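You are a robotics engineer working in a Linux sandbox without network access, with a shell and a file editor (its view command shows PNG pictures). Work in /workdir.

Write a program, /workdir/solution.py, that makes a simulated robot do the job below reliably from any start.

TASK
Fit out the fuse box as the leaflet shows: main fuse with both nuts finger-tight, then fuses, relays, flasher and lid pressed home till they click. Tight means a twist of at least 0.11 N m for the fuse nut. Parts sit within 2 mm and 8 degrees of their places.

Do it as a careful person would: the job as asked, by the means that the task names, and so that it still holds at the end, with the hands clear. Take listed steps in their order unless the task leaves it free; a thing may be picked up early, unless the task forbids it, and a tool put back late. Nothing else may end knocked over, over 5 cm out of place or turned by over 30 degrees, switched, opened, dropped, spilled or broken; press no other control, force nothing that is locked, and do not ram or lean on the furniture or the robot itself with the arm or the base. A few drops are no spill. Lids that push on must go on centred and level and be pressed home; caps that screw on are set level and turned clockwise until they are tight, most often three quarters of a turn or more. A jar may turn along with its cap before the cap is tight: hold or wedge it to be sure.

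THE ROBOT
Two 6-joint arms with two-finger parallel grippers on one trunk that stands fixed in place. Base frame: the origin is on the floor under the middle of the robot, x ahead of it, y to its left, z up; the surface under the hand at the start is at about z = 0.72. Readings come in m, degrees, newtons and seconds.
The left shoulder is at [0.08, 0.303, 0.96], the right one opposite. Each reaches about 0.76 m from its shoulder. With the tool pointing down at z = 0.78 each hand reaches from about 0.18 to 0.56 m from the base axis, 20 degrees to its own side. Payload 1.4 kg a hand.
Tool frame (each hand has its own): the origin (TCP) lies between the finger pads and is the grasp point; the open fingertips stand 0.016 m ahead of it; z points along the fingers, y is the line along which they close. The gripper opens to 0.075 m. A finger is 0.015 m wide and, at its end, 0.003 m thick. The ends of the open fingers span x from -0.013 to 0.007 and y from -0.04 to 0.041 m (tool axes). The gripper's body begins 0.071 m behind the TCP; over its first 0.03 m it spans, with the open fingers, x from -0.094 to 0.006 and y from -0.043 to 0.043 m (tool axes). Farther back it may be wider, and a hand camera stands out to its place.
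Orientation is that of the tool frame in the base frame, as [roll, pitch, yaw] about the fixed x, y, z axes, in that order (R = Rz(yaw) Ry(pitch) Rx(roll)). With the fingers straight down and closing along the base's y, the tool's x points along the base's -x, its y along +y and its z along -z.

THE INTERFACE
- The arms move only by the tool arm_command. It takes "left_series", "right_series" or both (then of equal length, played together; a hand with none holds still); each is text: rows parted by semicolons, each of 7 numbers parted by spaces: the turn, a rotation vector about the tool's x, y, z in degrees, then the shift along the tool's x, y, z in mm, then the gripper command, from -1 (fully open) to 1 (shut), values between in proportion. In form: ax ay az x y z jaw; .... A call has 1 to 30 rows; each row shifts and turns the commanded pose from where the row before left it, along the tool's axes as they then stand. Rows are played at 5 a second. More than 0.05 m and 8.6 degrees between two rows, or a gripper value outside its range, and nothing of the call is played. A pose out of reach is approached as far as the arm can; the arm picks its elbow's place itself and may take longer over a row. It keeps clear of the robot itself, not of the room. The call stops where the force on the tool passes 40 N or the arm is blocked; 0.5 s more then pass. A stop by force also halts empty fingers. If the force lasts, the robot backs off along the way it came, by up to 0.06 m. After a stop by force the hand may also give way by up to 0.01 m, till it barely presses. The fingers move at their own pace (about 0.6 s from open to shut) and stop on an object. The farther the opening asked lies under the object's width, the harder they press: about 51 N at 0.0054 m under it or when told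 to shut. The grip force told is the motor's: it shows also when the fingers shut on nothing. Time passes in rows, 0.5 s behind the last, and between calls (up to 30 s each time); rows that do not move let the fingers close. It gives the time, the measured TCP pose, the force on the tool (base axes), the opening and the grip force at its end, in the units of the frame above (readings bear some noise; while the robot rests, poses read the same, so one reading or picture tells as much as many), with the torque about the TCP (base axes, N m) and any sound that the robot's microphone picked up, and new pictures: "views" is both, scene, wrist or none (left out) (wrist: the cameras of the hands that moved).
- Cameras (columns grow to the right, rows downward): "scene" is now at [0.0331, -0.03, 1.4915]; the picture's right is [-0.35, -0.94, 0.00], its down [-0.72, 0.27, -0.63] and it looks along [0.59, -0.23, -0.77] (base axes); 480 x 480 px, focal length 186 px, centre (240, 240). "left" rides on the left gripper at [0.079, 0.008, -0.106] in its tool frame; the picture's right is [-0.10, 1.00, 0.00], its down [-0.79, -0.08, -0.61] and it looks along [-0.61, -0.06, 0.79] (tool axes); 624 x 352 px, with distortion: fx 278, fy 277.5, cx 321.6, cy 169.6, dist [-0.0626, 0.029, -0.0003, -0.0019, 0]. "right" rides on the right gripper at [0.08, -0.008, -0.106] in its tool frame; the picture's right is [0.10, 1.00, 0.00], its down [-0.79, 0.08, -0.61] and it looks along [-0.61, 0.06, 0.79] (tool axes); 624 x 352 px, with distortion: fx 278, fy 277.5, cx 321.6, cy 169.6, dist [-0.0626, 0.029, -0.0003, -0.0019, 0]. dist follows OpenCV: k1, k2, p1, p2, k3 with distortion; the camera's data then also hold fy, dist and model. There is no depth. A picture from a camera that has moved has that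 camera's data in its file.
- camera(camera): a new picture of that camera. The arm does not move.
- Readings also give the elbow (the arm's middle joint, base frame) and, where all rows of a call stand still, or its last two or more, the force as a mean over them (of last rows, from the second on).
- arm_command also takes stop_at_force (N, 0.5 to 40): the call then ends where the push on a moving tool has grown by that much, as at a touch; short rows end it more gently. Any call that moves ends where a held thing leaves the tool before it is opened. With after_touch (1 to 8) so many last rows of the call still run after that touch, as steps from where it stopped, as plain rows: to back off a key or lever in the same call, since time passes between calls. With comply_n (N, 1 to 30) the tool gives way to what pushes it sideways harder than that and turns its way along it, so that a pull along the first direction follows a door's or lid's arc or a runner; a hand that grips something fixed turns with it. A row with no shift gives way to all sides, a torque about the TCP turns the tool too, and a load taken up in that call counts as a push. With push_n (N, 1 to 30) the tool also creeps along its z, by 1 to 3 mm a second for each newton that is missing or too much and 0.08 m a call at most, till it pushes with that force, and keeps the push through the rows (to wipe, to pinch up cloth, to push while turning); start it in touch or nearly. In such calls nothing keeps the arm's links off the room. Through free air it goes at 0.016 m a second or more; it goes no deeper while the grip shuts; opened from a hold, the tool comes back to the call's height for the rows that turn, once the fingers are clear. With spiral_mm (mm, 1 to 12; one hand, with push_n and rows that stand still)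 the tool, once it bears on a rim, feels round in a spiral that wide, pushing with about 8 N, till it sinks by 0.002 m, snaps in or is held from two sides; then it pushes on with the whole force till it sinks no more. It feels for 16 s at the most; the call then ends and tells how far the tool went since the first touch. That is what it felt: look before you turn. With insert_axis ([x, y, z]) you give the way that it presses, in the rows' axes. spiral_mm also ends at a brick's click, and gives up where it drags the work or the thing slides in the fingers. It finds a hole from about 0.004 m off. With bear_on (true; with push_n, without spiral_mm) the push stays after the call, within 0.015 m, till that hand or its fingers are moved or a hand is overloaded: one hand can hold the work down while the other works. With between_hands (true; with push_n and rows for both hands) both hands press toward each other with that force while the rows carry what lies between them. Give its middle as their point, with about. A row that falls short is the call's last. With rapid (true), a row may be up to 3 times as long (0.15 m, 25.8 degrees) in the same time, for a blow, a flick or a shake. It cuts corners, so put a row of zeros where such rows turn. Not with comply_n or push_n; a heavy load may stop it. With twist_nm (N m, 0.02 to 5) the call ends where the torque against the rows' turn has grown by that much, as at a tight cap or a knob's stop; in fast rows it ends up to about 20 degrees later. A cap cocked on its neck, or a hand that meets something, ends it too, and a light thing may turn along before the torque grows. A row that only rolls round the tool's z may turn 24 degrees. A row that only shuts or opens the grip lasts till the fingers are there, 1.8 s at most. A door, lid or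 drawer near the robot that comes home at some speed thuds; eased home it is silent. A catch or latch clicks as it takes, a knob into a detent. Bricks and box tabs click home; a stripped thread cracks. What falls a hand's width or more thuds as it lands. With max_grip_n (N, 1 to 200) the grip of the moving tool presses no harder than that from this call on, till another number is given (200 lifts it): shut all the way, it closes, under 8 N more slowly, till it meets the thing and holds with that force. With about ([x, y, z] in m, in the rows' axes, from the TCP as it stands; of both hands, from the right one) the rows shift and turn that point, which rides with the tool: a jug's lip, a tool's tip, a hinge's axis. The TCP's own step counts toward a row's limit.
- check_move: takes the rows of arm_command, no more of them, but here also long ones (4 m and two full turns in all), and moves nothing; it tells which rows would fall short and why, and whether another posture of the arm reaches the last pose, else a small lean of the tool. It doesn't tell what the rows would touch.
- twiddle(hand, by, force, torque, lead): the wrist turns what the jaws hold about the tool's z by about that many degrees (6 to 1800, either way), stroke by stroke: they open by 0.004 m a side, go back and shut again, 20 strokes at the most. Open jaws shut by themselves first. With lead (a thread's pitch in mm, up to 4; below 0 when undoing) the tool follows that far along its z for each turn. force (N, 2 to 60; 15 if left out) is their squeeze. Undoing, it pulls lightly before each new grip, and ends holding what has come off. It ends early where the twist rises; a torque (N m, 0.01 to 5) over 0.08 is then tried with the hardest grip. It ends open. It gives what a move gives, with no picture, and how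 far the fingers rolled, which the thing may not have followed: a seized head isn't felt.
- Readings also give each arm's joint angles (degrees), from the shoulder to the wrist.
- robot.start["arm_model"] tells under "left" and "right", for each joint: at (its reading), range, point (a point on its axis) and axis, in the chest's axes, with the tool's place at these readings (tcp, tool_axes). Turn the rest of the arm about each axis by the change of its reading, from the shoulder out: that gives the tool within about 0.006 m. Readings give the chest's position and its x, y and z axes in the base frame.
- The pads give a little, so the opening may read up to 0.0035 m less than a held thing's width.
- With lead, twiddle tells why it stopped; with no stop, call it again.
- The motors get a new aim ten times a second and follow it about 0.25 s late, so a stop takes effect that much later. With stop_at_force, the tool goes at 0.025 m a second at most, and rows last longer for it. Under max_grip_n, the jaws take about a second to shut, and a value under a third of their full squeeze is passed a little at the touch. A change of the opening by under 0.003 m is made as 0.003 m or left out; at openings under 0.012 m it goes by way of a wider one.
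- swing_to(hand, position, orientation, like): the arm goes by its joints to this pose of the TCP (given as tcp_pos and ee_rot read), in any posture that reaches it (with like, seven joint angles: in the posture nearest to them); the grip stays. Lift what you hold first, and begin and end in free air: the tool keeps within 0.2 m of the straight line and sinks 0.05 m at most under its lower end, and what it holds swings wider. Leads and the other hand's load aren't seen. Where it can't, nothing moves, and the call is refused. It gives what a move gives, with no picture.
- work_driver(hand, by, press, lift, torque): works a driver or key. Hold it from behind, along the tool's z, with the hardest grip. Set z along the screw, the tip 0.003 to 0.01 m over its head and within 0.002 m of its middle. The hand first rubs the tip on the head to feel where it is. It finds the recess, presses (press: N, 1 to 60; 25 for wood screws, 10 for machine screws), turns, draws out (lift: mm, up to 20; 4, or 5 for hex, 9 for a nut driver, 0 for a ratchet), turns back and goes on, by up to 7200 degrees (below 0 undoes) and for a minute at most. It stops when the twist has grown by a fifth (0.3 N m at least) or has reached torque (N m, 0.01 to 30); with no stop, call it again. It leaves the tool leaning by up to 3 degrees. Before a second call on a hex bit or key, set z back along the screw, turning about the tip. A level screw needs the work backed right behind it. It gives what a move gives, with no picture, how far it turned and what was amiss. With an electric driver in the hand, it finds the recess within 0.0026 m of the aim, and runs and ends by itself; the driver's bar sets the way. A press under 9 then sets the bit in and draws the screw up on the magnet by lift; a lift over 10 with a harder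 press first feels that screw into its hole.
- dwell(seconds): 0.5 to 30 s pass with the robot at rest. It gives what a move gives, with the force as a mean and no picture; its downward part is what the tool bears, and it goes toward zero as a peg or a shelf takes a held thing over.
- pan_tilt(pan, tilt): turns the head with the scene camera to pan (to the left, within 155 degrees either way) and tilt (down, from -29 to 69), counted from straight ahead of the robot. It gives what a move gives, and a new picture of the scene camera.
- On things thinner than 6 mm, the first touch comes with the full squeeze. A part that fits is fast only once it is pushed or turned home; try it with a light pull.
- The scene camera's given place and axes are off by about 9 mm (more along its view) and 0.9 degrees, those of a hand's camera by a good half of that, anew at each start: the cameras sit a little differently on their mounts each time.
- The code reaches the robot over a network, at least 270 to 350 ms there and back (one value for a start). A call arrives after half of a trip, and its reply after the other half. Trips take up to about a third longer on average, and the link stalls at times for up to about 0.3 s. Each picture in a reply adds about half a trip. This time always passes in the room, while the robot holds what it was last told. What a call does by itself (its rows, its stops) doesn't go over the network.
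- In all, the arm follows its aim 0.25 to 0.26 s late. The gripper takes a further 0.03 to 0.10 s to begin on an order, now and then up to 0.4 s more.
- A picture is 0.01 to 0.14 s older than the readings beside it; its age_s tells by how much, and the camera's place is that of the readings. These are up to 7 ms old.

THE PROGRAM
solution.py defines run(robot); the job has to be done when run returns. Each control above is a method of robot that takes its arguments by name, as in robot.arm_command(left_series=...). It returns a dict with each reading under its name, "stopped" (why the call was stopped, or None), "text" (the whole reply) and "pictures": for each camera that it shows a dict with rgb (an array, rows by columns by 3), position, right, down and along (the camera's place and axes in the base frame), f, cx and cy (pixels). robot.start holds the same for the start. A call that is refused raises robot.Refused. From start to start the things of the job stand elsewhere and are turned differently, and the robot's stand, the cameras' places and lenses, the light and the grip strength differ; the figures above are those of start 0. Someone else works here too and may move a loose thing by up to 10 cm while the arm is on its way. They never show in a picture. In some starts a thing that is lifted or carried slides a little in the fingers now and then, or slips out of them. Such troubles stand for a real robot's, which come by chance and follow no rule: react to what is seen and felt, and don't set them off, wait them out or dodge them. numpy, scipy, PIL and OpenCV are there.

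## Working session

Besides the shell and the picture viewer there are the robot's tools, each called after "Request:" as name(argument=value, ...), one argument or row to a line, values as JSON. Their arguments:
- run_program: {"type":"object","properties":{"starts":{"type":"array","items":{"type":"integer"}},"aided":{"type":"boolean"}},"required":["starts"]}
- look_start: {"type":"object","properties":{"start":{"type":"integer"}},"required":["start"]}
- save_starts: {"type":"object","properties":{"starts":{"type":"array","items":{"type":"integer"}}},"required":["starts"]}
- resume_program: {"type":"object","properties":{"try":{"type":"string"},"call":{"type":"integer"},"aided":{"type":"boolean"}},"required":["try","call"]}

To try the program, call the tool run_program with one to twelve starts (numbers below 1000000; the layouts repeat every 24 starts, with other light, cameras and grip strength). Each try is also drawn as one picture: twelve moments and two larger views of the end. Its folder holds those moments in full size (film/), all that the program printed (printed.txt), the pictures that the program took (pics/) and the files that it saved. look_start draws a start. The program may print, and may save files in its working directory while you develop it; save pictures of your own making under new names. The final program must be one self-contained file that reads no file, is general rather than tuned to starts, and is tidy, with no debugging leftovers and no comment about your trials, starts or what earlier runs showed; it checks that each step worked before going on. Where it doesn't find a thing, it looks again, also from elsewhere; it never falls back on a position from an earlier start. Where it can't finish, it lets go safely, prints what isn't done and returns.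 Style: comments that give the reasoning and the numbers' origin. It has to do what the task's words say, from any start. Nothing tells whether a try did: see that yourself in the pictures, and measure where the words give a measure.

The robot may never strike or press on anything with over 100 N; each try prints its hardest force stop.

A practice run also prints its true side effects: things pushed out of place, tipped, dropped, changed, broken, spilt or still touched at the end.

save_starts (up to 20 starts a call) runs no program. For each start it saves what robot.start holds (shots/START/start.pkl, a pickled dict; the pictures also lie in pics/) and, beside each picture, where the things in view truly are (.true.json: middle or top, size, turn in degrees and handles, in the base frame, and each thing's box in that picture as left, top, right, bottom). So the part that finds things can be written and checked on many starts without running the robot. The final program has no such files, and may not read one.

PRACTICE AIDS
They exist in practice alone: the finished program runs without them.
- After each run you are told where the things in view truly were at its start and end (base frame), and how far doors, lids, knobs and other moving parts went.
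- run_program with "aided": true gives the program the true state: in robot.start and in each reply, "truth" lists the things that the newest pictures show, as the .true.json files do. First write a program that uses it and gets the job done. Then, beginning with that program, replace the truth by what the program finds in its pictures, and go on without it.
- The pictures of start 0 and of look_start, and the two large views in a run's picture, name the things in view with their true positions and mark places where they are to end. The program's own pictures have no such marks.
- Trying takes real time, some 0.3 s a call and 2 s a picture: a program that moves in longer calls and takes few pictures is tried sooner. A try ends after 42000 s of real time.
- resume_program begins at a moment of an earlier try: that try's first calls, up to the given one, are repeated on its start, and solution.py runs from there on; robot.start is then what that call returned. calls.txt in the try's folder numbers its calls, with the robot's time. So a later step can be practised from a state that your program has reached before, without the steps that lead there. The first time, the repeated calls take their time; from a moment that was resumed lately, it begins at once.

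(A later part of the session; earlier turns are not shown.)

```bash
cd /workdir && cat src/s7_plan.py
```

```text
# ---------------------------------------------------------------- planning
# Most parts lie on their side, and no one grip both lifts them and fits them.  So one hand picks the
# part with its head sticking out, and the other takes it by the head.  A part that lies badly for
# this is first moved to a better place.

RELEASE = 5 * MM        # the fingers open by this much to let go of a fitted part
THREAD = 7.5 * MM       # a nut that rests on its stud is this far above its seat: six turns of an M8 thread
PITCH = 1.25 * MM
NUT_OPENING = 19 * MM   # 2 mm a side beyond its corners
NUT_LIFT = 10 * MM      # the fingers turn back this much higher


def backed(T, distance):
    """Tool poses drawn back, half upward and half along the fingers.  Under the plate there is no room to rise."""
    way = UP * (T[..., 0, 3:] > UNDER_PLATE) - T[..., :3, 2]
    return poses(T[..., :3, 3] + distance * way / np.linalg.norm(way, axis=-1, keepdims=True), T[..., :3, :3])


def strain(hand, q):
    """A cost for postures near the joints' limits or with a straight elbow; NaN when out of reach.
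    The elbow's steps scatter by 0.25 degrees at a bend of 60, by 0.7 at 35 and by 1.5 at 25."""
    margin = np.minimum(q - hand.limits[:, 0], hand.limits[:, 1] - q).min(-1)
    return np.clip(1 - margin / (20 * DEG), 0, None) + np.clip((44 * DEG / q[..., 2]) ** 3 - 0.4, 0, None)


def gripper_gap(A, a, B, b):
    """The room between two grippers at the poses A and B with the openings a and b, fingertips aside."""
    (ours, our_radii), (theirs, their_radii) = gripper_points(round(a, 3)), gripper_points(round(b, 3))
    ours, our_radii = apply(inv(B) @ A, ours[our_radii > 0]), our_radii[our_radii > 0]
    return min((cKDTree(theirs[their_radii == r]).query(ours, distance_upper_bound=0.15)[0] - our_radii).min() - r
               for r in np.unique(their_radii)[1:])


@functools.lru_cache(maxsize=1)
def meeting_places():
    """Random poses low over the bench between the arms, among which a handover is sought."""
    places = np.random.default_rng(0).uniform([0.26, -0.12, 0.79], [0.40, 0.12, 0.89], (20000, 3))
    return poses(places, Rotation.random(len(places), random_state=0).as_matrix())


class Planner(Finder):
    def seating(self, hand, part, G, width):
        """The best of the part's equal seats for a hand that holds it by G: cost, pose in the box frame."""
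        seats = part.seat @ part.kind.turns
        lift = shift(z=THREAD * (part.kind.name == "nut"))      # a nut is gripped anew as it goes down
        T = self.box @ seats @ G
        cost = strain(hand, hand.postures(T, STRETCHED + 6 * DEG)) + strain(hand, hand.postures(shift(z=part.kind.hover) @ T, STRETCHED))
        cost += 0.3 * (1 + T[:, :3, 0] @ self.box[:3, 0])        # from the front the camera sees most marks
        for k in np.argsort(cost)[:(cost < 9).sum()]:
            if self.room(hand, lift @ T[k], width + RELEASE, [part])[0] > 0.5 * MM:
                return cost[k], seats[k]
        return np.inf, None

    def fitting_grips(self, part, slack=0.7):
        """The hands and grips that can fit the part, from the best to those that cost `slack` more."""
        options = [(self.seating(hand, part, grip.G, grip.width)[0] + abs(grip.lean) / (25 * DEG) + (grip.width > 20 * MM) * 0.5, hand, grip)
                   for hand in self.hands for grip in part.kind.top_grips]
        options.sort(key=lambda option: option[0])
        return [option for option in options if option[0] < min(options[0][0] + slack, np.inf)]

    def ways(self, part, up, fitting):
        """The hands and grips that can start the part to its seat when it lies with `up` upward."""
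        if up[2] > 0.5:
            return fitting
        ways = []
        for grip in () if part.kind.flat else part.kind.offering_grips(up):
            for hand in self.hands:
                costs = (cost for cost, taker, top in fitting
                         if taker is not hand and gripper_gap(grip.G, grip.width + 0.012, top.G, top.width + 0.01) > 8 * MM)
                ways += [(cost + abs(grip.lean) / (40 * DEG), hand, grip) for cost in itertools.islice(costs, 1)]
        return ways

    def grasp_cost(self, hand, part, T, grip, elbow=BENT):
        """Cost of closing the fingers at the pose T, and the opening to come with."""
        cost = strain(hand, hand.postures(T, elbow)) + 0 * strain(hand, hand.postures(backed(T, 0.035), STRETCHED))
        way, best = np.array([backed(T, d) for d in (1.5 * MM, 8 * MM, 20 * MM, 35 * MM)]), (np.inf, None)
        for extra, spare in (0.0, 16 * MM), (0.4, 10 * MM), (1.0, 6 * MM):
            if cost + extra < min(best[0], 9):
                opening = min(grip.width + spare, FULL_OPENING)
                room = self.room(hand, way, opening, [part] if part.kind.name != "lid" else [], floor=False).min()
                if room > 0.5 * MM and self.room(hand, way[0], opening, [part])[0] > 0:
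                    best = min(best, (cost + extra + max(0, 1.5 - room / (2.5 * MM)), opening))
        return best

    def plugged(self, part):
        """Whether the part stands in one of the block's slots."""
        over = np.abs(apply(inv(self.block), part.T[:3, 3])) < BLOCK.corners.max(0)
        return part.kind.name == "blade" and part.T[2, 2] > 0.9 and over[:2].all()

    def direct(self, part, fitting):
        """A hand, grip and opening with which the part can go from where it lies to its seat."""
        options = [(cost + extra, hand, grip, opening) for cost, hand, grip in self.ways(part, part.kind.up(part.T), fitting)
                   for extra, opening in [self.grasp_cost(hand, part, part.T @ grip.G, grip)] if extra < 2.5]
        return min(options, key=lambda option: option[0])[1:] if options and not self.plugged(part) else None

    def fetches(self, part):
        """Hands, grips, twists and openings that can lift the part, best first.  Where no grip is in
        reach, the fingers come twisted against the part and turn it as they close."""
        up, options = part.kind.up(part.T), []
        grips = part.kind.prying_grips() if self.plugged(part) else part.kind.any_grips(up)
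        for twists in ([0], [-12, 12], [-25, 25], [-38, 38]):
            for hand, grip, twist in itertools.product(self.hands, grips, np.array(twists) * DEG):
                T = part.T @ pose(R=rot(up * twist)) @ grip.G
                extra, opening = self.grasp_cost(hand, part, T, grip, STRETCHED)
                if extra < 9:
                    options.append((extra + grip.cost + abs(twist) / (15 * DEG), hand, grip, twist, opening))
            if options:
                return sorted(options, key=lambda option: option[0])
        return []

    def prospects(self, part, T):
        """About how hard the part would be to lift at each of the poses T.  Where no grip will do, it is
        still better off nearer to an arm."""
        best = np.full(len(T), 8.0)
        for hand, grip in itertools.product(self.hands, part.kind.any_grips(part.kind.up(part.T))):
            cost = strain(hand, hand.postures(T @ grip.G, STRETCHED)) + grip.cost
            some = np.flatnonzero(cost < best)
            some = some[self.room(hand, backed(T[some] @ grip.G, 1.5 * MM), min(grip.width + 16 * MM, FULL_OPENING), [part]) > 0]
            best[some] = cost[some]
        reach = np.min([np.linalg.norm((T[:, :3, 3] - hand.shoulder)[:, :2], axis=1) for hand in self.hands], 0)
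        return best + np.clip([reach - 0.61, 0.28 - T[:, 0, 3]], 0, None).sum(0) / 0.015

    def dragging(self, part):
        """How the fingertips can drag a part to where it is easier to lift: the hand, the tool's first and
        last pose, and the part's shift.  None if they cannot."""
        angle, length = np.meshgrid(np.arange(0, 360, 15) * DEG, np.r_[0:0.1:0.005, 0.1:0.24:0.015], indexing="ij")
        moves = np.stack([np.cos(angle), np.sin(angle), 0 * angle], -1) * length[..., None]
        T, skin = poses(part.T[:3, 3] + moves, part.T[:3, :3]), part.kind.shape.edges[0, ::2].astype(np.float32)
        room = np.array([clearances(line, skin, 0 * skin[:, 0], self.solids([part])) for line in T])
        cost = np.clip(0.02 - room, 0, None) / 0.008 + length / 0.06
        cost[np.cumsum(room < min(room[0, 0], 3 * MM) - 1 * MM, 1) > 0] = np.inf
        cost[cost < np.inf] += self.prospects(part, T[cost < np.inf])
        drags = sorted(((line[k], shifts[k]) for line, shifts in zip(cost, moves) for k in [2 + line[2:].argmin()]), key=lambda drag: drag[0])
        best = np.inf, None
        for (after, whole), hand in itertools.product(drags[:14], self.hands):
            # The later ways need less reach.  What is left of a long drag is planned anew.
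            for longest, depth, gap, risk in (0.1, 5.5 * MM, 2.5 * MM, 0), (0.04, 5.5 * MM, 2.5 * MM, 1.5), (0.06, 3 * MM, 0, 3):
                if after < cost[0, 0] - 0.3 and after + risk < best[0]:
                    move = whole * min(1, longest / np.linalg.norm(whole))
                    extra, path = self.raking(hand, part, move, depth, gap)
                    if after + risk + extra < best[0]:
                        best = after + risk + extra, (hand, path, move)
        return best[1]

    def raking(self, hand, part, move, depth, gap):
        """Cost, and first and last pose, of the shut fingers as they drag a part by `move`.  They come
        down `gap` behind it and `depth` below its top; the part trails them by some 5 mm."""
        way, across, skin = unit(move), np.cross(UP, unit(move)), apply(part.T, part.kind.opaque.edges[0])
        depth = min(np.ptp(skin[:, 2]) - 1 * MM, depth)
        height = skin[:, 2].max() - depth
        lean, roll, side = combinations(np.arange(-60, 79, 2) * DEG, np.arange(-90, 91, 15) * DEG, np.array([-30, -15, 0, 15, 30]) * DEG)
        R = attitudes(heading(part.T[:3, 3] - hand.shoulder) * (lean > 0), lean, roll, side)
        points, radii = gripper_points(0.0)
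        tips = points[(radii == 0) & (points[:, 2] > 0)] @ R.transpose(0, 2, 1).astype(np.float32)
        bottom = tips[..., 2].min(1)
        ahead = np.where(tips[..., 2] < bottom[:, None] + depth, tips @ way, -1)
        bearing = np.where(ahead > ahead.max(1, keepdims=True) - 3 * MM, tips @ across, np.nan)
        left, right = np.nanmax(bearing, 1), np.nanmin(bearing, 1)
        behind = (skin[skin[:, 2] > height] @ way).min() - gap - ahead.max(1)
        T = poses(np.c_[behind, part.T[:3, 3] @ across - (left + right) / 2, height - bottom] @ [way, across, UP], R)
        cost = 0.5 * strain(hand, hand.postures(T, STRETCHED)) + 0 * strain(hand, hand.postures(backed(T, 0.035), STRETCHED))
        cost += np.clip(2 - (left - right) / (6 * MM), 0, None) + 1 + R[:, 2, 2]        # from a narrow edge it slips aside
        fine = np.argsort(cost)[:min(600, (cost < 99).sum())]
        for first in range(0, len(fine), 16):
            some = fine[first:first + 16]
            for i, radius in itertools.product(some[self.room(hand, T[some], 0.0, [part]) > 0][:6], (np.inf, 0.15)):
                tip, shifts = apply(T[i], (0, 0, TIP)), np.outer((0.25, 0.5, 0.75, 1.0), move + 5 * MM * way)
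                path = np.array([pose(tip + d, rot(np.cross(d, UP) / radius)) @ pose(-tip) @ T[i] for d in shifts])        # or it swings from the wrist
                passed = np.array([*path, backed(T[i], 0.035)])
                if not np.isnan(hand.postures(passed, STRETCHED - 2 * DEG)).any() and self.room(hand, passed, 0.0, [part]).min() > -0.5 * MM:
                    return cost[i], np.array([T[i], path[-1]])
        return np.inf, None

    def from_edge(self, points):
        """How far the points are behind the bench's front edge."""
        return apply(inv(self.box), points)[..., 0] - BENCH.corners[:, 0].min()

    def bare(self, points, without=()):
        """How far around each point the bench is free of things."""
        points = points * (1, 1, 0) + (self.bench + 4 * MM) * UP
        return np.min([np.linalg.norm((np.abs(apply(inv(S), points)) - half).clip(0), axis=1) for S, half in self.solids(without)], 0)

    def free_places(self, part):
        """Places on the bench with room for the part and the fingers, and a cost for each."""
        places = grid(np.arange(0.26, 0.56, 0.02), np.arange(-0.34, 0.35, 0.02), self.bench).reshape(-1, 3)
        radius = np.linalg.norm(part.kind.shape.corners[:, :2], axis=1).max() if part.kind.flat else part.kind.shape.high[2] * 2
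        room = self.bare(places, [part]) - radius
        cost = np.clip(1 - room / 0.04, 0, None) * 2 + np.linalg.norm(places[:, :2] - (0.32, 0), axis=1) * 3
        cost += sum(8.0 * (np.linalg.norm(places - place, axis=1) < 0.05) for place in part.shunned)
        keep = np.flatnonzero((room > (-0.03 if part.kind.name == "lid" else 0.008)) & (self.from_edge(places) > 0.6 * radius + 0.03))
        keep = keep[np.argsort(cost[keep])[:70]]
        return places[keep], cost[keep]

    def staging(self, part, hand, G, fitting):
        """Where a hand that holds the part by G best lays it down: cost and pose.

        Best is a pose from which it can go to its seat.  A part that lies on a wrong face is laid
        on a better one if the grip allows.
        """
        kind, (places, crowded) = part.kind, self.free_places(part)
        k, yaw = combinations(np.arange(len(places)), np.arange(0, 360, 15) * DEG)
        now, options, opening = kind.up(part.T), [], round(np.ptp(kind.body.corners @ G[:3, 1]) + 0.012, 3)
        turning = 6.0 if self.ways(part, now, fitting) else -6.0
        for up in np.unique([kind.up(turn(y=(180 + lean) * DEG) @ inv(G)) for lean in (-8, 8)], axis=0):
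            topples = abs(up @ {"blade": Z, "main": Y}.get(kind.name, 0 * Z)) > 0.5        # then it should fall the right way
            P = kind.resting(unit(up + 0.35 * topples * kind.ups[0]), places[k, 0], places[k, 1], yaw, self.bench)
            P[:, 2, 3] += self.bench - min(lowest(P[0] @ G, *gripper_points(opening)), apply(P[0], kind.shape.corners)[:, 2].min())
            cost = crowded[k] + strain(hand, hand.postures(P @ G, STRETCHED + 8 * DEG)) + turning * (up @ now < 0.9)
            P, cost = P[cost < 99], cost[cost < 99]
            stuck = 8.0 - 3 * up[2] * kind.flat + 8 * np.linalg.norm(P[:, :2, 3] - (0.32, 0), axis=1)
            options += [(c, T, None) for c, T in zip(cost + stuck, P)]
            for way in self.ways(part, up, fitting)[:12]:
                total = cost + way[0] - fitting[0][0] + 2 * strain(way[1], way[1].postures(P @ way[2].G))
                options += [(total[i], P[i], way) for i in np.argsort(total)[:40] if total[i] < 20]
        options.sort(key=lambda option: option[0])
        for cost, P, way in options[:150] + [option for option in options[150:] if option[2] is None]:
            if self.can_lay(part, hand, P, G, opening) and (way is None or self.grasp_cost(way[1], part, P @ way[2].G, way[2])[0] < 1.5):
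                return cost, P
        return np.inf, None

    def can_lay(self, part, hand, P, G, opening):
        skin, way = part.kind.shape.edges[0].astype(np.float32), poses(np.outer((0, 0.03, 0.06, 0.09), UP), np.eye(3)) @ P @ G
        return (clearances(P[None], skin, np.zeros(len(skin), np.float32), self.solids([part]))[0] > 8 * MM
                and not np.isnan(hand.postures(way[1], STRETCHED)[0])
                and self.room(hand, way, opening, [part], floor=False).min() > 5 * MM)

    def meeting(self, giver, taker, fitting):
        """A pose in the air for the part that `giver` holds, and the grip by which `taker` takes it."""
        A, best = inv(giver.grip), (np.inf, None, None)
        places = meeting_places()
        places = places[self.from_edge(places[:, :3, 3]) > 0.07]
        cost = strain(giver, giver.postures(places @ A)) + 3 * (places[:, 2, 3] - 0.79)
        cost += 0.5 * strain(giver, giver.postures(places @ A @ shift(z=-0.05), STRETCHED))
        places, cost = places[cost < 9], cost[cost < 9]
        cost += np.clip(1 - self.bare(places[:, :3, 3]) / 0.05, 0, None)        # where it can be picked up if it falls
        for extra, hand, grip in fitting:
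            if hand is taker and extra < best[0] and gripper_gap(A, giver.opening + 0.012, grip.G, grip.width + 0.01) > 6 * MM:
                away = grip.G @ shift(z=-0.05)
                total = extra + cost + strain(taker, taker.postures(places @ grip.G)) + 0.5 * strain(taker, taker.postures(places @ away, STRETCHED))
                for k in np.argsort(total)[:(total < best[0]).sum()]:
                    if (total[k] < best[0] and self.room(giver, places[k] @ np.array([A, A @ shift(z=-0.05)])).min() > 0.02
                            and self.room(taker, places[k] @ np.array([grip.G, away]), 0.04).min() > 0.02):
                        best = total[k], places[k], grip
        return best[1:]

    def stroke(self, hand, part, height, slipped=None):
        """The best clockwise stroke of a nut at `height` above its seat: tool poses 5 degrees apart.

        The main fuse's body stands 12 mm from the stud, so that a finger can pass it only above its top.
        The open fingers need room only where they come down and where they let go.  Each grip turns the
        nut to the nearest flat, so only whole sixths of a turn count.  In the end a deep grip counts most.
        A stroke from the pose `slipped` may have met a tight nut's corners, so this one begins between them.
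        """
        turns = poses((0, 0, height), Rotation.from_rotvec(np.outer(np.arange(0, -600, -5) * DEG, Z)).as_matrix())
        first, last = np.triu_indices(len(turns), 9)
        sixths = np.minimum((last - first + 3) // 12, 4 if height > 0.3 * MM else 1)
        gain, best = sixths - 0.07 * np.abs(last - first - 12 * sixths), (0, None)
        for depth, lean in itertools.product((6.5, 5.3, 4.0), (0, 10, -10, 20, -20, 30, 40, 48)):
            T = self.box @ part.seat @ turns @ Grip(part.kind, Z, Y, lean * DEG, depth * MM).G
            cost = strain(hand, hand.postures(T, STRETCHED + 6 * DEG)) + 0 * strain(hand, hand.postures(shift(z=NUT_LIFT) @ T, STRETCHED))
            fine, ends, worth = cost < 9, cost < 9, gain * depth * (1 - abs(lean) / 150)
            if fine.any() and worth.max() > best[0]:
                ends[fine], fine[fine] = [self.room(hand, T[fine], opening, [part]) > 0.3 * MM for opening in (NUT_OPENING, 13 * MM)]
                blocked = np.cumsum(~fine)
                value = worth / (1 + 0.7 * cost[first] + 0.2 * cost[last])
                if slipped is not None:
                    value *= 0.55 - 0.45 * np.cos(6 * np.arccos((T[first, :3, 1] @ slipped[:3, 1]).clip(-1, 1)))
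                value[~(ends[first] & ends[last] & (blocked[first] == blocked[last]))] = 0
                k = value.argmax()
                if value[k] > best[0]:
                    best = value[k], T[first[k]:last[k] + 1]
        return best[1]
```

```bash
cd /workdir && cat src/s6_find.py
```

```text
# ---------------------------------------------------------------- finding the parts

# Large parts first, so that their pins do not pass for small ones; those that look alike compete.
SEARCH_ORDER = (("lid",), ("main", "relay", "flasher"), ("cartridge",), ("blade",), ("nut",))


def local_peaks(values, radius, least):
    """The rows and columns of the local maxima, highest first."""
    top = cv2.dilate(values, np.ones((2 * radius + 1,) * 2))
    places = np.argwhere((values == top) & (values > least))
    return places[np.argsort(-values[tuple(places.T)])]


def is_black(T, views):
    """Whether the top of a relay-sized thing is black (0.6 of the bench's brightness or less) or grey (0.9 or more)."""
    top = T[:3, 3] + grid(*[np.arange(-8, 9, 2) * MM] * 2, 12 * MM)
    return bool(np.median([view.colour(view.project(top), "shade") for view in views]) < -0.14)


def gleam(kind, T, views):
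    """How much a thing looks like bare steel, from 0 to 1: in places as bright as the bench, in others half as bright."""
    spots = apply(T, 0.9 * kind.shape.skin[kind.colour][0])[None]
    dull, bright = np.mean([np.percentile(view.colour(view.project(spots), "shade"), (5, 85)) for view in views], 0)
    return np.clip([(bright + 0.17) / 0.12, 0.4 + (bright - dull) / 0.6], 0, 1).prod()


def hollow(T, views):
    """Whether the top of a nut shows its hole, which is at least a quarter darker than the metal round it."""
    rim = prism(5.3, 4, 5, None, 12).corners[None, 1::2]
    metal, hole = [np.mean([view.colour(view.project(apply(T, rim * (size, size, 1))), "shade") for view in views]) for size in (1, 0.3)]
    return metal - hole > 0.07


class Finder(Room):
    def paint(self, view, wanted=None):
        """Works out the colours of a picture.  Known things that share a part's colour count as unseen."""
        def clear_of(T, *bodies):
            return view.outside([apply(T, fill(cuboid(body.corners.min(0), body.corners.max(0)), 0.05)) for body in bodies], 1)

        lid = self.parts[-1]
        view.free = view.free * clear_of(np.eye(4), PLATE) * (1 - clear_of(self.box, BENCH))
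        if self.leaflet is not None:
            view.free = view.free * clear_of(self.leaflet, brick((-4, -225, 0), (60, 225, 330), None))
        case, block = clear_of(self.box, CASE, LEDGE, *BOLTS, *POSTS), clear_of(self.block, BLOCK)
        bench = 1 - clear_of(self.box, brick((-280, -500, -29), (190, 300, -28), None))
        classify(view, bench * view.free * case * block > 0, clear_of(self.box, FLANGES) == 0)
        haze = 1 if lid.T is None or lid is wanted else clear_of(lid.T, lid.kind.shape.solids[1])
        for colour, seen in ("dark", case * block), ("neutral", case * haze), ("black", case), ("warm", block):
            view.colours[colour][seen == 0] = 128

    def level(self, points):
        """Height of whatever lies under the points, loose things aside."""
        height = np.full(np.shape(points)[:-1], self.bench)
        for body in FLANGES, *BOLTS, CASE, BLOCK:
            flat = apply(inv(self.block if body is BLOCK else self.box), points)[..., :2]
            low, high = body.corners.min(0), body.corners.max(0)
            height[((flat > low[:2]) & (flat < high[:2])).all(-1)] = self.box[2, 3] + high[2]
        return height

    def rested(self, kind, T):
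        """The poses T, raised or lowered until the part bears on what is under it."""
        points = kind.shape.edges[0, ::3] @ T[:, :3, :3].transpose(0, 2, 1)
        heights = (self.level(T[:, None, :3, 3] + 0.85 * points) - points[..., 2]).max(1)
        return poses(np.c_[T[:, :2, 3], heights], T[:, :3, :3])

    def unhidden(self, view, point, without=()):
        """A mask of the pixels in which no known thing stands between the camera and `point`."""
        bodies = []
        for S, half in self.solids([self.parts[-1], *without]):        # the lid is clear
            here, eye = apply(inv(S), [point, view.centre])
            k = (np.abs(here) - half).argmax()        # the face that parts the body from the point
            if 0 < abs(here[k]) - half[k] < 0.08 and eye[k] * np.sign(here[k]) < half[k] and half.max() < 0.15:
                bodies.append(apply(S, fill(cuboid(-half, half), 0.05)))
        return view.outside(bodies, 1)

    def showing(self, views, point, size, count=3):
        """The views that show a thing of this size at `point` best: whole, near and steep."""
        spots, ranked, clear = cuboid((-size, -size, 0), (size, size, size / 2))[None], [], []
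        for view in views:
            ray, share = view.centre - point, view.sample(view.project(point + 1.3 * spots), view.free).mean()
            if ray @ view.T[:3, 2] < 0 and share > 0.6:
                ranked.append((ray @ ray / ray[2] / share ** 4, view))
        for rank, view in sorted(ranked, key=lambda item: item[0])[:2 * count]:
            mask = self.unhidden(view, point)
            share = view.sample(view.project(point + 0.6 * spots), mask).mean()
            if share > 0.3:
                clear.append((rank / share ** 4, view, mask))
        clear.sort(key=lambda item: item[0])
        return [view.masked(mask) for rank, view, mask in clear[:count] if rank < 2.5 * clear[0][0]]

    def find_leaflet(self, views):
        """The leaflet's foot is a long white strip."""
        for view in views:
            self.paint(view)
        cell = 2 * MM
        xs, ys = np.arange(0.1, 0.34, cell), np.arange(-0.4, 0.5, cell)
        paper = evidence(views, apply(self.box, grid(xs, ys, -BOX_HEIGHT)), "neutral")

        def draw(yaw):
            x, y, _ = np.moveaxis(apply(turn(z=-yaw), grid(np.arange(-30, 31) * cell, np.arange(-125, 126) * cell)), -1, 0)
            return np.where((x > 0) & (np.abs(y) < 0.21), 1, -1).astype(np.float32) * (np.abs(x) < 0.016) * (np.abs(y) < 0.245)

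        _, yaw, row, column = best_matches(paper, draw, np.arange(-10, 10.1, 0.5) * DEG)[0]
        self.leaflet = self.box @ shift(xs[row], ys[column], -BOX_HEIGHT) @ turn(z=yaw) @ LEAFLET_LEAN

    def block_astray(self, view):
        """Whether a painted view shows wood where the block should not be."""
        around = apply(self.block, grid(*[np.arange(-0.22, 0.22, 4 * MM)] * 2, BLOCK.corners[:, 2].max()))
        wood = evidence([view.masked(view.outside([apply(self.block, fill(BLOCK.corners, 0.05))]))], around, "wood")
        return (cv2.erode(wood, np.ones((3, 3))) > 0.3).sum() > 8        # more than any brown part makes

    def find_block(self):
        """The block is loose, so it may have been moved."""
        views = self.pictures([(apply(self.block, (0, y, 0)), -UP) for y in (-0.06, 0.06)], 0.28)
        for view in views:
            self.paint(view)
        cell = 2 * MM
        xs, ys = np.arange(-0.3, 0.3, cell), np.arange(-0.56, 0.0, cell)
        wood = evidence(views, apply(self.box, grid(xs, ys, BLOCK.corners[:, 2].max())), "wood")

        def draw(yaw):
            beyond = (np.abs(apply(turn(z=-yaw), grid(*[np.arange(-78, 79) * cell] * 2))) - BLOCK.corners.max(0))[..., :2].max(-1)
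            return (-np.sign(beyond) * (beyond < 0.015)).astype(np.float32)

        _, yaw, row, column = best_matches(wood, draw, np.arange(-90, 90, 2) * DEG)[0]
        T = self.box @ shift(xs[row], ys[column]) @ turn(z=yaw)
        self.block = fit_edges(Shape([BLOCK], False), T, views, np.array([3, 3, 0.1, 0.1, 0.1, 2]) * U6)[0]

    def fit_resting(self, kind, up, point, views):
        """The pose near `point` at which a part that lies with `up` upward best explains the views."""
        score = functools.partial(agreement, kind.shape, views=views)
        x, y, yaw = combinations(point[0] + np.array([-3, 3]) * MM, point[1] + np.array([-3, 3]) * MM, np.arange(0, 360, 15) * DEG)
        T = kind.resting(up, x, y, yaw, self.level(point))
        if kind.name == "flasher":        # it may have rolled
            T = np.concatenate([T @ turn(z=roll * DEG) for roll in (0, 45, 90, 135)])
        T = evolve(score, T, np.array([2, 2, 0, 0, 0, 8]) * U6)
        around = self.level(point + cuboid((-1, -1, 0), (1, 1, 0)) * kind.shape.high.max() * 1.3)
        level = self.sharpen(kind, T, views, [2, 2, 0.1, 0.1, 0.1, 8])
        if kind.name == "lid" or np.ptp(around) < 1 * MM:
            return level
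        T = evolve(score, T[None], np.array([3, 3, 0, 14, 14, 8]) * U6, 7, mend=functools.partial(self.rested, kind))
        leaning = self.sharpen(kind, T, views, [2, 2, 0.7, 5, 5, 8])
        return leaning if leaning[0] > level[0] - 0.03 else level

    def sharpen(self, kind, T, views, spread):
        """Draws the pose onto the edges; returns how well it then fits, and the pose."""
        sharp, _ = fit_edges(kind.shape, T, views, spread * U6, reach=6 if kind.name == "lid" else 3)
        before, after = overlap(kind.shape, T, views), overlap(kind.shape, sharp, views)
        return (after, sharp) if after > before - 0.12 else (before, T)

    def candidates(self, kind, views, ground):
        """Scores, poses and views of the likeliest parts of a kind that lie on the points `ground`."""
        points = ground + (0, 0, kind.resting(kind.ups[0], 0, 0, 0.0, 0)[2, 3] + 1 * MM)
        plane = evidence(views, points, kind.colour)
        if kind.name == "lid":        # its dark handle lies in the middle of a haze
            plane = np.minimum(plane, 3 * cv2.blur(evidence(views, points, "haze"), (45, 45)))
        width = np.prod(kind.half) ** (1 / 3) / np.linalg.norm(points[1, 0] - points[0, 0])
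        blobs = cv2.GaussianBlur(plane.clip(0), (0, 0), 0.6 * width) - cv2.GaussianBlur(plane.clip(0), (0, 0), 1.5 * width)
        peaks = [point for point in points[tuple(local_peaks(blobs, int(1.5 * width), 0.08).T)] if not self.occupied(point)]
        options, upset = [], any(part.upset for part in self.parts if part.kind is kind and part.T is None)
        for point in peaks[:9 if kind.colour in ("neutral", "dark") else 5]:
            seen = self.showing(views, point, kind.half.max())
            if seen:
                fits = [self.fit_resting(kind, kind.ups[0], point, seen)]
                odd = 0.2 < fits[0][0] < 0.6 and kind.colour not in ("neutral", "dark")
                if odd or upset and not (kind.name == "nut" and hollow(fits[0][1], seen)):
                    ups = kind.ups[1:-1 if kind.name == "blade" and point[2] < self.bench + 0.015 else None]        # it stands only in a slot
                    fits += [(score - 0.1, T) for up in ups for score, T in [self.fit_resting(kind, up, point, seen)]]
                    log('faces', kind.name, np.array([(s, crispness(kind.shape, T, seen)) for s, T in fits]).ravel())  #DBG
                score, T = max(fits, key=lambda fit: fit[0] * crispness(kind.shape, fit[1], seen) ** 2)
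                options.append((score * gleam(kind, T, seen) if kind.name == "nut" else score, T, seen))
        return [option for option in options if self.possible(kind, option[1])]

    def possible(self, kind, T):
        """Black things may pass for the lid's handle, but then the lid would be inside a fixture."""
        points = apply(shift(z=6 * MM) @ T, kind.shape.edges[0]).astype(np.float32)
        return kind.name != "lid" or clearances(np.eye(4)[None], points, 0 * points[:, 0], self.solids(self.parts))[0] > -5 * MM

    def occupied(self, point):
        bodies = [bounds(body, part.T) for part in self.parts if part.T is not None for body in part.kind.shape.solids]
        return any(np.all(np.abs(apply(inv(S), point)) < half + 3 * MM) for S, half in bodies + [bounds(post, self.box) for post in POSTS])

    def detect(self, views, least):
        """Places those parts that are missing and that the views show with a score over `least`."""
        for view in views:
            self.paint(view)
        ground = apply(self.box, grid(np.arange(-0.32, 0.32, 2 * MM), np.arange(-0.56, 0.52, 2 * MM)))
        ground[..., 2] = self.level(ground)
        for names in SEARCH_ORDER:
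            missing = [part for part in self.parts if part.T is None and part.kind.name in names]
            options = [(*option, kind) for kind in dict.fromkeys(part.kind for part in missing) for option in self.candidates(kind, views, ground)]
            for score, T, seen, kind in sorted(options, key=lambda option: -option[0]):
                part = next((part for part in missing if part.T is None and part.kind is kind and part.black in (None, is_black(T, seen))), None)
                if score > 0.15: log('cand', kind.colour, kind.name, '%.2f' % score, apply(inv(self.box), T[:3, 3]) / MM, part is not None and not self.occupied(T[:3, 3]))  #DBG
                if part is not None and score > least and not self.occupied(T[:3, 3]):
                    part.T, part.ends = read_print(kind, T, views, self.bodies(self.parts[-1:])), [LETTERING] * 2
                    part.score = score  #DBG
            if missing and "lid" in names:
                for view in views:
                    self.paint(view)

    def survey(self, step=0.0):
        """Views of the whole bench around the box; `step` shifts them."""
        places = [(x, y) for x in (-0.22, -0.11, 0.0, 0.1, 0.19) for y in (0.27, 0.1, -0.07, -0.24, -0.41)] + [(-0.08, 0.44), (0.1, 0.44)]
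        return self.pictures([(apply(self.box, (x - step / 2, y + step, -BOX_HEIGHT)), -UP) for x, y in places], 0.26)

    def close_looks(self, parts):
        """Near views of parts; of those with print on their head, from both ends."""
        return self.pictures([(part.T[:3, 3], unit(-UP + side * part.T[:3, 2] * (1, 1, 0))) for part in parts
                              if part.kind.name != "lid" for side in ((0.8, -0.8) if part.kind.name in PRINTED else (0,))], 0.17)

    def confirm(self, views):
        """Takes near views of all that might be a missing part, and places those that hold up."""
        for view in views:
            self.paint(view)
        if any(map(self.block_astray, views)):
            self.find_block()
        for _ in range(2):
            missing = [part for part in self.parts if part.T is None]
            self.detect(views, 0.15)
            guessed = [part for part in missing if part.T is not None]
            if guessed:
                views += self.close_looks(guessed)
                for part in guessed:
                    part.T = None
                self.detect(views, 0.33)
            if not guessed or all(part.T is not None for part in missing):
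                break

    def search(self, wanted, near=None):
        """Finds the wanted parts: first around the point `near`, then all over the bench."""
        if near is not None:
            spots = near * (1, 1, 0) + self.bench * UP + np.array([(-0.05, 0, 0), (0.05, 0.04, 0), (0.05, -0.04, 0)])
            self.confirm(self.pictures([(spot, -UP) for spot in spots], 0.24))
        for step in (0.0, 0.08, -0.05):
            if any(part.T is None for part in wanted):
                views = self.survey(step)
                if self.leaflet is None:
                    self.find_leaflet(views)
                for part in self.parts:        # one may have been moved, or taken for another
                    part.upset |= part.T is None and step != 0
                    part.T = part.T if part.fitted else None
                self.confirm(views)
        for part in wanted: log('FOUND', part.name, *(() if part.T is None else ('%.2f' % part.score, part.T[:3, 3], part.T[2, :3])))  #DBG

    def search_again(self, part):
        near, part.T, part.upset = None if part.T is None else part.T[:3, 3], None, True
        self.search([part], near)

    def locate(self, part, view, read=True):
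        """Corrects a lying part's pose by a near view.  Returns False if that shows it is not there."""
        kind, turning = part.kind, 3 if part.kind.name == "flasher" else 7        # a round thing looks alike from all sides
        self.paint(view, part)
        view = view.masked(self.unhidden(view, part.T[:3, 3], [part]))
        shown = view.sample(view.project(apply(part.T, kind.opaque.edges[:1])), view.free).mean()
        T = evolve(functools.partial(agreement, kind.shape, views=[view]), part.T[None], np.array([2.5, 2.5, 0.5, 0, 0, turning]) * U6)
        score, T = self.sharpen(kind, T, [view], [2, 2, 0.7, 0.5, 0.5, turning])
        T = slide(T, part.T, view, np.array([2, 2, 0.7]))
        better = crispness(kind.shape, T, [view]) > 0.9 * crispness(kind.shape, part.T, [view])
        log('locate', part.name, '%.2f shown %.2f' % (score, shown), better, (T - part.T)[:3, 3] / MM, rotvec(T[:3, :3] @ part.T[:3, :3].T) / DEG); shot(view, [(kind.shape, T)], 'loc %.2f %.2f %d' % (score, shown, better))  #DBG
        if better and score > (0.25 if shown > 0.8 else 0.45):
            part.T = read_print(kind, T, [view], self.bodies([part, self.parts[-1]]), part.ends) if read else T
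        return score > 0.25 or shown < 0.6

    def trace_held(self, kind, T, views, sideways, depth):
        """The pose of a held part as the last view has it.  It is sought within 6 mm along the tool's x, and
        `sideways` mm along its y; `depth` tells how likely it is to be off along z, compared with x."""
        view, bare = copy.copy(views[-1]), [copy.copy(view) for view in views]
        fingers = [(Solid(corners / MM, None), hand.tool()) for hand in self.hands for corners in finger_solids(hand.opening + 1.5 * MM)]
        for other in bare:
            other.T, other.free = view.T, view.outside([])
        self.paint(view)
        view = view.masked(view.outside([apply(S, body.corners) for body, S in fingers], 2))
        steps = grid(np.arange(-6, 6.1, 0.25), np.linspace(-sideways, sideways, int(6 * sideways) + 1)).reshape(-1, 3)
        options = poses(T[:3, 3] + steps @ view.tool[:3, :3].T * MM, T[:3, :3])
        score = match_edges(kind.opaque, T, bare, fingers, options[:, :3, 3] - T[:3, 3]) - 0.08 * np.log(1 + (steps ** 2).sum(1))
        if kind.colour not in ("neutral", "dark"):
            area, right, wrong = coverage(kind.shape, options, [view])[:, 0]
            score += 6 * (right - wrong) / area
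        seen = slide(options[score.argmax()], T, view, np.array([1, min(sideways / 3, 1), depth]), view.tool[:3, :3])
        log('held', view.hand.side, '%.2f' % score.max(), (seen - T)[:3, 3] @ view.tool[:3, :3] / MM); shot(bare[-1], [(kind.opaque, seen)], 'hand'); keep_held(view, kind, T, self)  #DBG
        return seen

    def in_hand(self, hand, T):
        """Goes to the pose T, and sees whether the held part has slid.  A picture from a little to the
        side tells its edges from those of the things behind it."""
        aside = T @ poses(cuboid((5, 5, 0), (-5, -5, 0)) * MM, np.eye(3))
        self.travel(hand, hand.solve(aside[np.nan_to_num(hand.postures(aside, STRETCHED)[:, 2]).argmax()]))
        kind, first = hand.load.kind, self.look(hand)
        hand.go(T)
        view = self.look(hand)
        hand.check_load()
        seen = self.trace_held(kind, view.tool @ hand.grip, [first, view], 0.7, 0.6)
        hand.grip = inv(view.tool) @ (read_print(kind, seen, [view]) if kind.name == "flasher" else seen)
        hand.grip[1, 3] = np.clip(hand.grip[1, 3], -0.7 * MM, 0.7 * MM)        # the fingers centre it

    def box_in(self, view):
        """The box's pose as a picture has it, or else as the last one had it."""
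        hand, covers = view.hand, [(part.kind, part.T) for part in self.parts if part.fitted]
        if hand.load is not None:
            covers.append((hand.load.kind, view.tool @ hand.grip))
        box = sight_box(view, self.box, [apply(inv(self.box) @ T, body.corners).clip((-1, -1, 0)) for kind, T in covers
                                         for body in kind.shape.solids[:1 if kind.name == "lid" else None]])     # the lid is clear
        log('box', *(() if box is None else (view.marks[0], between(self.box, box) / U6)))  #DBG
        hand.box = hand.box if box is None else box
        return hand.box
```

```bash
cd /workdir && cat src/s4v_vision.py
```

```text
# ---------------------------------------------------------------- finding things in pictures
# Colours are told as logarithms against the bench's own colour, which cancels the light and the
# camera's cast: red over green, green over blue, brightness.

PALETTE = {"red": [(0.94, -0.02, -0.4), (0.6, -0.07, -0.1)], "pink": [(0.37, -0.32, 0.25)],
           "blue": [(-0.67, -0.62, -0.15), (-0.46, -0.63, -0.25), (-0.33, -0.45, 0.1)], "green": [(-0.77, 0.35, -0.25), (-0.5, 0.18, 0.0)],
           "yellow": [(0.08, 0.99, 0.0), (0.04, 0.62, 0.1), (0.08, 0.4, 0.65)], "warm": [(0.12, 0.2, 0.1), (0.3, 0.25, -0.1), (0.1, 0.35, -0.2)],
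           "neutral": [(-0.02, -0.08, -1.3), (-0.07, -0.17, -0.8), (-0.07, -0.17, -0.3), (-0.07, -0.16, 0.2)],
           "bench": [(0.0, 0.0, 0.1), (0.0, 0.0, -0.45)], "flange": [(-0.31, -0.27, -0.6)]}
BRIGHTNESS_WEIGHT = 0.12        # shadows change brightness eight times as much as they change hue
PRINTED = ("relay", "flasher", "cartridge")        # parts whose pose is read from their print
LETTERING = 0.06                # a cartridge's lettering darkens the middle of its head by more than this


def classify(view, bench, flanges):
    """For each colour, a map from 1 (surely not) to 255 (surely so); 128 where nothing is seen.
    The masks tell where the bench and the box's flanges should be.  The light changes from place to place."""
    logs = np.log(cv2.GaussianBlur(view.rgb, (0, 0), 0.6).astype(np.float32) + 8)
    known = bench if bench.sum() > 500 else view.free > 0
    logs -= np.median(logs[known][::7], 0)
    blue = logs[..., 2] - logs[..., 0]        # the clear lid tints what lies behind it
    blue -= np.percentile(blue[known][::7], 30)
    plain = (bench & (np.ptp(logs, axis=2) < 0.2))[::8, ::8, None].astype(np.float32)
    light = cv2.GaussianBlur(logs[::8, ::8] * plain, (0, 0), 6) / (cv2.GaussianBlur(plain, (0, 0), 6)[..., None] + 0.05)
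    logs -= cv2.resize(light, logs.shape[1::-1])
    planes = logs[..., 0] - logs[..., 1], logs[..., 1] - logs[..., 2], logs.mean(2)
    distances = np.sqrt([np.min([(planes[0] - a) ** 2 + (planes[1] - b) ** 2 + (BRIGHTNESS_WEIGHT * (planes[2] - c)) ** 2
                                 for a, b, c in samples], 0) for samples in PALETTE.values()])
    distances[-1] += ~flanges
    best, second = np.partition(distances, 1, axis=0)[:2]
    maps = {"dark": -5 * (planes[2] + 0.3), "shade": planes[2] / 2, "haze": 20 * (blue - 0.07)}
    for name, own in zip(list(PALETTE)[:-2], distances):
        rival = np.where(own == best, second, best)
        maps[name] = 2.5 * (rival - own) / (rival + own)
    maps["wood"] = np.minimum(maps["warm"], 20 * (planes[0] - 0.08))
    maps["black"] = np.minimum(maps["dark"], maps["neutral"])
    burnt = (view.rgb.astype(np.float32) - 244) / 6        # where a picture is burnt out, pink turns white and yellow pale
    pale = np.min([12 * (planes[0] + 0.08), -25 * (planes[1] + 0.07), 15 * (planes[2] - 0.1)], 0)
    maps["pink"] = np.max([maps["pink"], burnt[..., ::2].min(2), pale], 0)
    maps["yellow"] = np.maximum(maps["yellow"], np.minimum(burnt[..., 1], 20 * (planes[1] - 0.04)))
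    view.colours = {name: (128.5 + np.clip(values, -1, 1) * view.free * 127).astype(np.uint8) for name, values in maps.items()}


def evidence(views, points, colour):
    """For a grid of points, how surely they have a colour (-1 to 1); near and steep views count most."""
    total, weights = 0.0, 1.0
    for view in views:
        rays = (points - view.centre).astype(np.float32)
        uv = view.pixels(rays @ view.T[:3, :3].astype(np.float32))
        weight = view.sample(uv, view.free) * (rays @ view.T[:3, 2] > 0) * rays[..., 2] ** 2 / (rays ** 2).sum(-1) ** 2.5
        total, weights = total + weight * view.colour(uv, colour), weights + weight
    return (total / weights).astype(np.float32)


def coverage(shape, T, views):
    """For each of the shape's colours and the poses T: its area in the pictures, and how much of that
    has the colour and has not."""
    sums = np.zeros((3, len(shape.skin), len(T)))
    ends = np.array([shape.solids[0].corners.min(0), shape.solids[0].corners.max(0)], np.float32)
    for view in views:
        M = (inv(view.T) @ T).astype(np.float32)
        towards = -np.einsum("nij,ni->nj", M[:, :3, :3], M[:, :3, 3])
        towards /= np.linalg.norm(towards, axis=1, keepdims=True)
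        for k, (colour, (points, normals)) in enumerate(shape.skin.items()):
            area = (towards @ normals.T).clip(0)
            some = area.any(0)
            points, normals, area = points[some], normals[some], area[:, some]
            if k > 0:        # pins may lie behind the body
                reach = (ends[:, None, None] - points) / (towards[:, None] + 1e-9)
                area *= reach.min(0).max(-1).clip(0) > reach.max(0).min(-1)
            if len(points):
                match = area * view.colour(view.pixels(points @ M[:, :3, :3].transpose(0, 2, 1) + M[:, None, :3, 3]), colour)
                if k == 0 and shape.shiny:        # metal is grey where it mirrors the ceiling, but not where it mirrors the bench
                    up, n = T[:, 2, :3].astype(np.float32), normals / np.linalg.norm(normals, axis=1, keepdims=True)
                    rising = 2 * (towards @ n.T) * (up @ n.T) > (towards * up).sum(1, keepdims=True)
                    area, match = area * rising, np.where(rising, match, -0.5 * match.clip(0))
                sums[:, k] += area.sum(1), match.clip(0).sum(1), -match.clip(None, 0).sum(1)
    return sums


def agreement(shape, T, views):
    _, right, wrong = coverage(shape, T, views)
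    return (right - wrong).sum(0)


def overlap(shape, T, views):
    """How well a pose accounts for a patch of colour, from 0 to 1: the colour fills it and ends at it,
    and the pins are where they should be.  What is unseen counts half against it."""
    size = 1 + min(0.5, 10 * MM / np.ptp(np.vstack([points for points, _ in shape.skin.values()]), axis=0).max())
    area, right, wrong = coverage(shape, np.array([T, T @ np.diag([size, size, size, 1])]), views) + 1e-9
    filled = (2 * right / (area + right + wrong))[:, 0]
    own, wider = right.sum(0)
    beyond = np.clip((wider * size ** 2 - own) / (own * (size ** 2 - 1)), 0, 1)
    pins = 0.6 if shape.solids[0].colour == "neutral" else 0.2        # much else is grey
    return filled[0] * (1 - pins * max(0, 1 - filled[-1] / 0.4)) * (1 - beyond)


def evolve(score, T, spread, rounds=5, count=100, mend=lambda T: T):
    """Random search for the pose that scores best, from the poses T, along the base's axes."""
    random, T = np.random.default_rng(0), mend(T)
    values = score(T)
    for k in range(rounds):
        best = np.argsort(-values)[:6]
        d = random.normal(size=(count, 6)) * spread * 0.62 ** k
        parents = T[best[np.arange(count) % len(best)]]
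        children = mend(poses(parents[:, :3, 3] + d[:, :3], Rotation.from_rotvec(d[:, 3:]).as_matrix() @ parents[:, :3, :3]))
        T, values = np.concatenate([T[best], children]), np.r_[values[best], score(children)]
    return T[values.argmax()]


def visible_edges(shape, T, view, covers):
    """The shape's edge points that the view shows, their directions, and weights: an outline is
    seen more surely than a crease."""
    points, directions, one, two = shape.edges
    eye = apply(inv(T), view.centre)
    front = [((eye - points) * n).sum(1) > 0 for n in (one, two)]
    weights = np.where(front[0] != front[1], 1.0, 0.4 * (front[0] & ((one * two).sum(1) < 0.7)))
    keep = np.flatnonzero(weights)
    for solid, S in [(solid, T) for solid in shape.solids] + list(covers):
        keep = keep[~solid.hides(apply(inv(S) @ T, points[keep]), apply(inv(S), view.centre))]
    if len(keep):
        keep = keep[view.sample(view.project(apply(T, points[keep]))[None], view.free)[0] > 0]
    return points[keep], directions[keep], weights[keep]


def edge_profiles(view, T, points, directions, offsets):
    """The pictures' contrast across the edges, at the given offsets in pixels."""
    uv = view.project(apply(T, points))
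    along = view.project(apply(T, points + 0.1 * MM * directions)) - uv
    along /= np.linalg.norm(along, axis=1, keepdims=True) + 1e-12
    across = along[:, ::-1] * (1, -1)
    line = uv[:, None] + across[:, None] * offsets[:, None]
    step = sum(np.sqrt(view.sample(line + (k * along + 0.6 * side * across)[:, None]) + 4) * side for k in (-1, 0, 1) for side in (-1, 1))
    return uv, across, np.linalg.norm(step, axis=2) / 3


def fit_edges(shape, T, views, spread, axes=np.eye(3), covers=(), reach=3.0):
    """Draws a pose onto the edges in the pictures.  `spread` tells how far it may be off, along and
    about `axes`.  Returns the pose and the mean contrast along the edges."""
    F = pose(T[:3, 3], axes)
    offsets = np.arange(-2.5 * reach, 2.5 * reach + 0.1, 0.5)

    def place(x):
        return F @ pose(x[:3] * spread[:3], rot(x[3:] * spread[3:])) @ inv(F) @ T

    x, contrast = np.zeros(6), 0.0
    for widths in (reach * np.array([1, 1, 0.7, 0.7]), np.array([1.4, 1.4, 1.0, 1.0, 1.0])):
        here, rows = place(x), []
        for view in views:
            points, directions, weights = visible_edges(shape, here, view, covers)
            if len(points):
                uv, across, profiles = edge_profiles(view, here, points, directions, offsets)
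                J = [((view.project(apply(place(x + 0.01 * e), points)) - uv) * across).sum(1) * 100 for e in np.eye(6)]
                rows.append(np.c_[np.transpose(J), weights, profiles])
        if not rows:
            return T, 0.0
        J, weights, profiles = np.hsplit(np.vstack(rows), [6, 7])
        start, weights = x.copy(), weights[:, 0]
        for width in np.repeat(widths, 2):
            gap = offsets - (J @ (x - start))[:, None]
            pull = profiles ** 3 * np.exp(-0.5 * (gap / width) ** 2)
            strength = np.cbrt(pull.max(1))
            w = weights * np.minimum(strength / (np.median(strength) + 1e-9), 1) ** 2 / width ** 2
            error = (pull * gap).sum(1) / (pull.sum(1) + 1e-12)
            x += np.linalg.solve(J.T * w @ J + np.eye(6), J.T @ (w * error) - x)
        contrast = np.average(np.minimum(strength, 1.5), weights=weights)
    return place(x), contrast


def match_edges(shape, T, views, covers, shifts):
    """For each of the shifts of the pose T, the mean contrast along the shape's edges.  The views share
    one camera pose, and only what is an edge in all of them counts."""
    points, directions, weights = visible_edges(shape, T, views[0], covers)
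    if not len(points):
        return np.zeros(len(shifts))
    offsets = np.arange(-16, 16.1, 0.25)
    uv, across, profiles = zip(*[edge_profiles(view, T, points, directions, offsets) for view in views])
    moved = ((views[0].project(apply(T, points) + shifts[:, None]) - uv[0]) * across[0]).sum(-1)
    contrast = np.log(1 + np.min(profiles, 0) / 0.3)        # so that print counts little more than a faint crease
    shares = weights[:, None] * across[0] ** 4        # the upright edges together count as much as the level ones
    return contrast[np.arange(len(points)), np.searchsorted(offsets[:-1] + 0.125, moved)] @ (shares / (shares.sum(0) + 1)).sum(1)


def crispness(shape, T, views):
    return np.mean([match_edges(shape, T, [view], (), np.zeros((1, 3))) for view in views])


def slide(T, start, view, spread, axes=np.eye(3)):
    """One picture hardly tells distance: moves T along its line of sight to where it best agrees with
    the pose `start`, which may be off by `spread` along `axes`."""
    ray = T[:3, 3] - view.centre
    along, off = ray @ axes / spread, (T - start)[:3, 3] @ axes / spread
    return pose(-ray * (off @ along) / (along @ along)) @ T


def head_print(kind, T, views, covers):
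    """The logarithm of the brightness on and around a part's head, in cells of 0.5 mm; None if no view
    shows that face well."""
    steps = np.arange(-40, 41) * 0.5 * MM
    face = apply(T, grid(steps, steps, kind.half[2]))
    spots = apply(T, grid(*np.outer(kind.half[:2], (-0.6, 0, 0.6)), kind.half[2])).reshape(-1, 3)
    best, sharpest = None, 2.0        # some 2 mm a pixel
    for view in views:
        ray = view.centre - face[40, 40]
        slant = unit(ray) @ T[:3, 2]
        if (slant > max(0.3, sharpest * np.linalg.norm(ray)) and ray @ view.T[:3, 2] < 0
                and view.sample(view.project(spots)[None], view.free).min() > 0.9
                and not any(body.hides(apply(inv(S), spots), apply(inv(S), view.centre)).any() for body, S in covers)):
            best, sharpest = view, slant / np.linalg.norm(ray)
    return None if best is None else np.log(cv2.GaussianBlur(best.sample(best.project(face)).max(-1), (0, 0), 1.0) + 8)


def lettering(face):
    """How much darker a band across the middle of a face is than the bands 3.5 mm to either side."""
    bands = [cv2.blur(image, (15, 3))[:, 38:43] for image in (face, face.T.copy())]
    return max((np.minimum(band[29:38], band[43:52]) - band[36:45]).max() for band in bands)


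def read_print(kind, T, views, covers=(), ends=None):
    """Turns a pose to suit the print: a relay's white bar marks its front, the line on the flasher
    runs across its pins, and only its lettering tells a cartridge's head from its foot.  The list
    `ends` keeps how much of it either end has shown, since glare can make it faint."""
    head = head_print(kind, T, views, covers) if kind.name in PRINTED else None
    if kind.name == "cartridge":
        flipped, ends = T @ turn(x=np.pi), ends or [LETTERING] * 2
        here, there = (last if face is None else lettering(face) for last, face in zip(ends, (head, head_print(kind, flipped, views, covers))))
        log('print', kind.colour, '%.3f %.3f' % (here, there))  #DBG
        ends[:] = max(here, there), min(here, there)
        return flipped if there > here else T
    if head is None:
        return T
    x, y, _ = np.moveaxis(grid(*[np.arange(-35, 36) * 0.5] * 2), -1, 0)
    ink = cv2.morphologyEx(head, cv2.MORPH_TOPHAT if kind.name == "relay" else cv2.MORPH_BLACKHAT, np.ones((15, 15)))

    def match(mask):
        return cv2.matchTemplate(ink, (mask / np.abs(mask).sum()).astype(np.float32), cv2.TM_CCORR).max()

    if kind.name == "relay":
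        bar = (np.abs(y) < 8) * (1.0 * (np.abs(x + 11) < 1.7) - (np.abs(x + 5.5) < 1.7))
        log('print', kind.colour, np.array([match(np.rot90(bar, k)) for k in range(4)]))  #DBG
        return T @ turn(z=np.pi / 2 * np.argmax([match(np.rot90(bar, k)) for k in range(4)]))
    angles = np.arange(-90, 90, 1.5) * DEG
    lines = [np.exp(-(x * np.cos(a) + y * np.sin(a)) ** 2 / 1.5) * (x * x + y * y < 81) for a in angles]
    log('print flasher', angles[np.argmax([match(line) for line in lines])] / DEG, max([match(line) for line in lines]))  #DBG
    return T @ turn(z=angles[np.argmax([match(line) for line in lines])])
```

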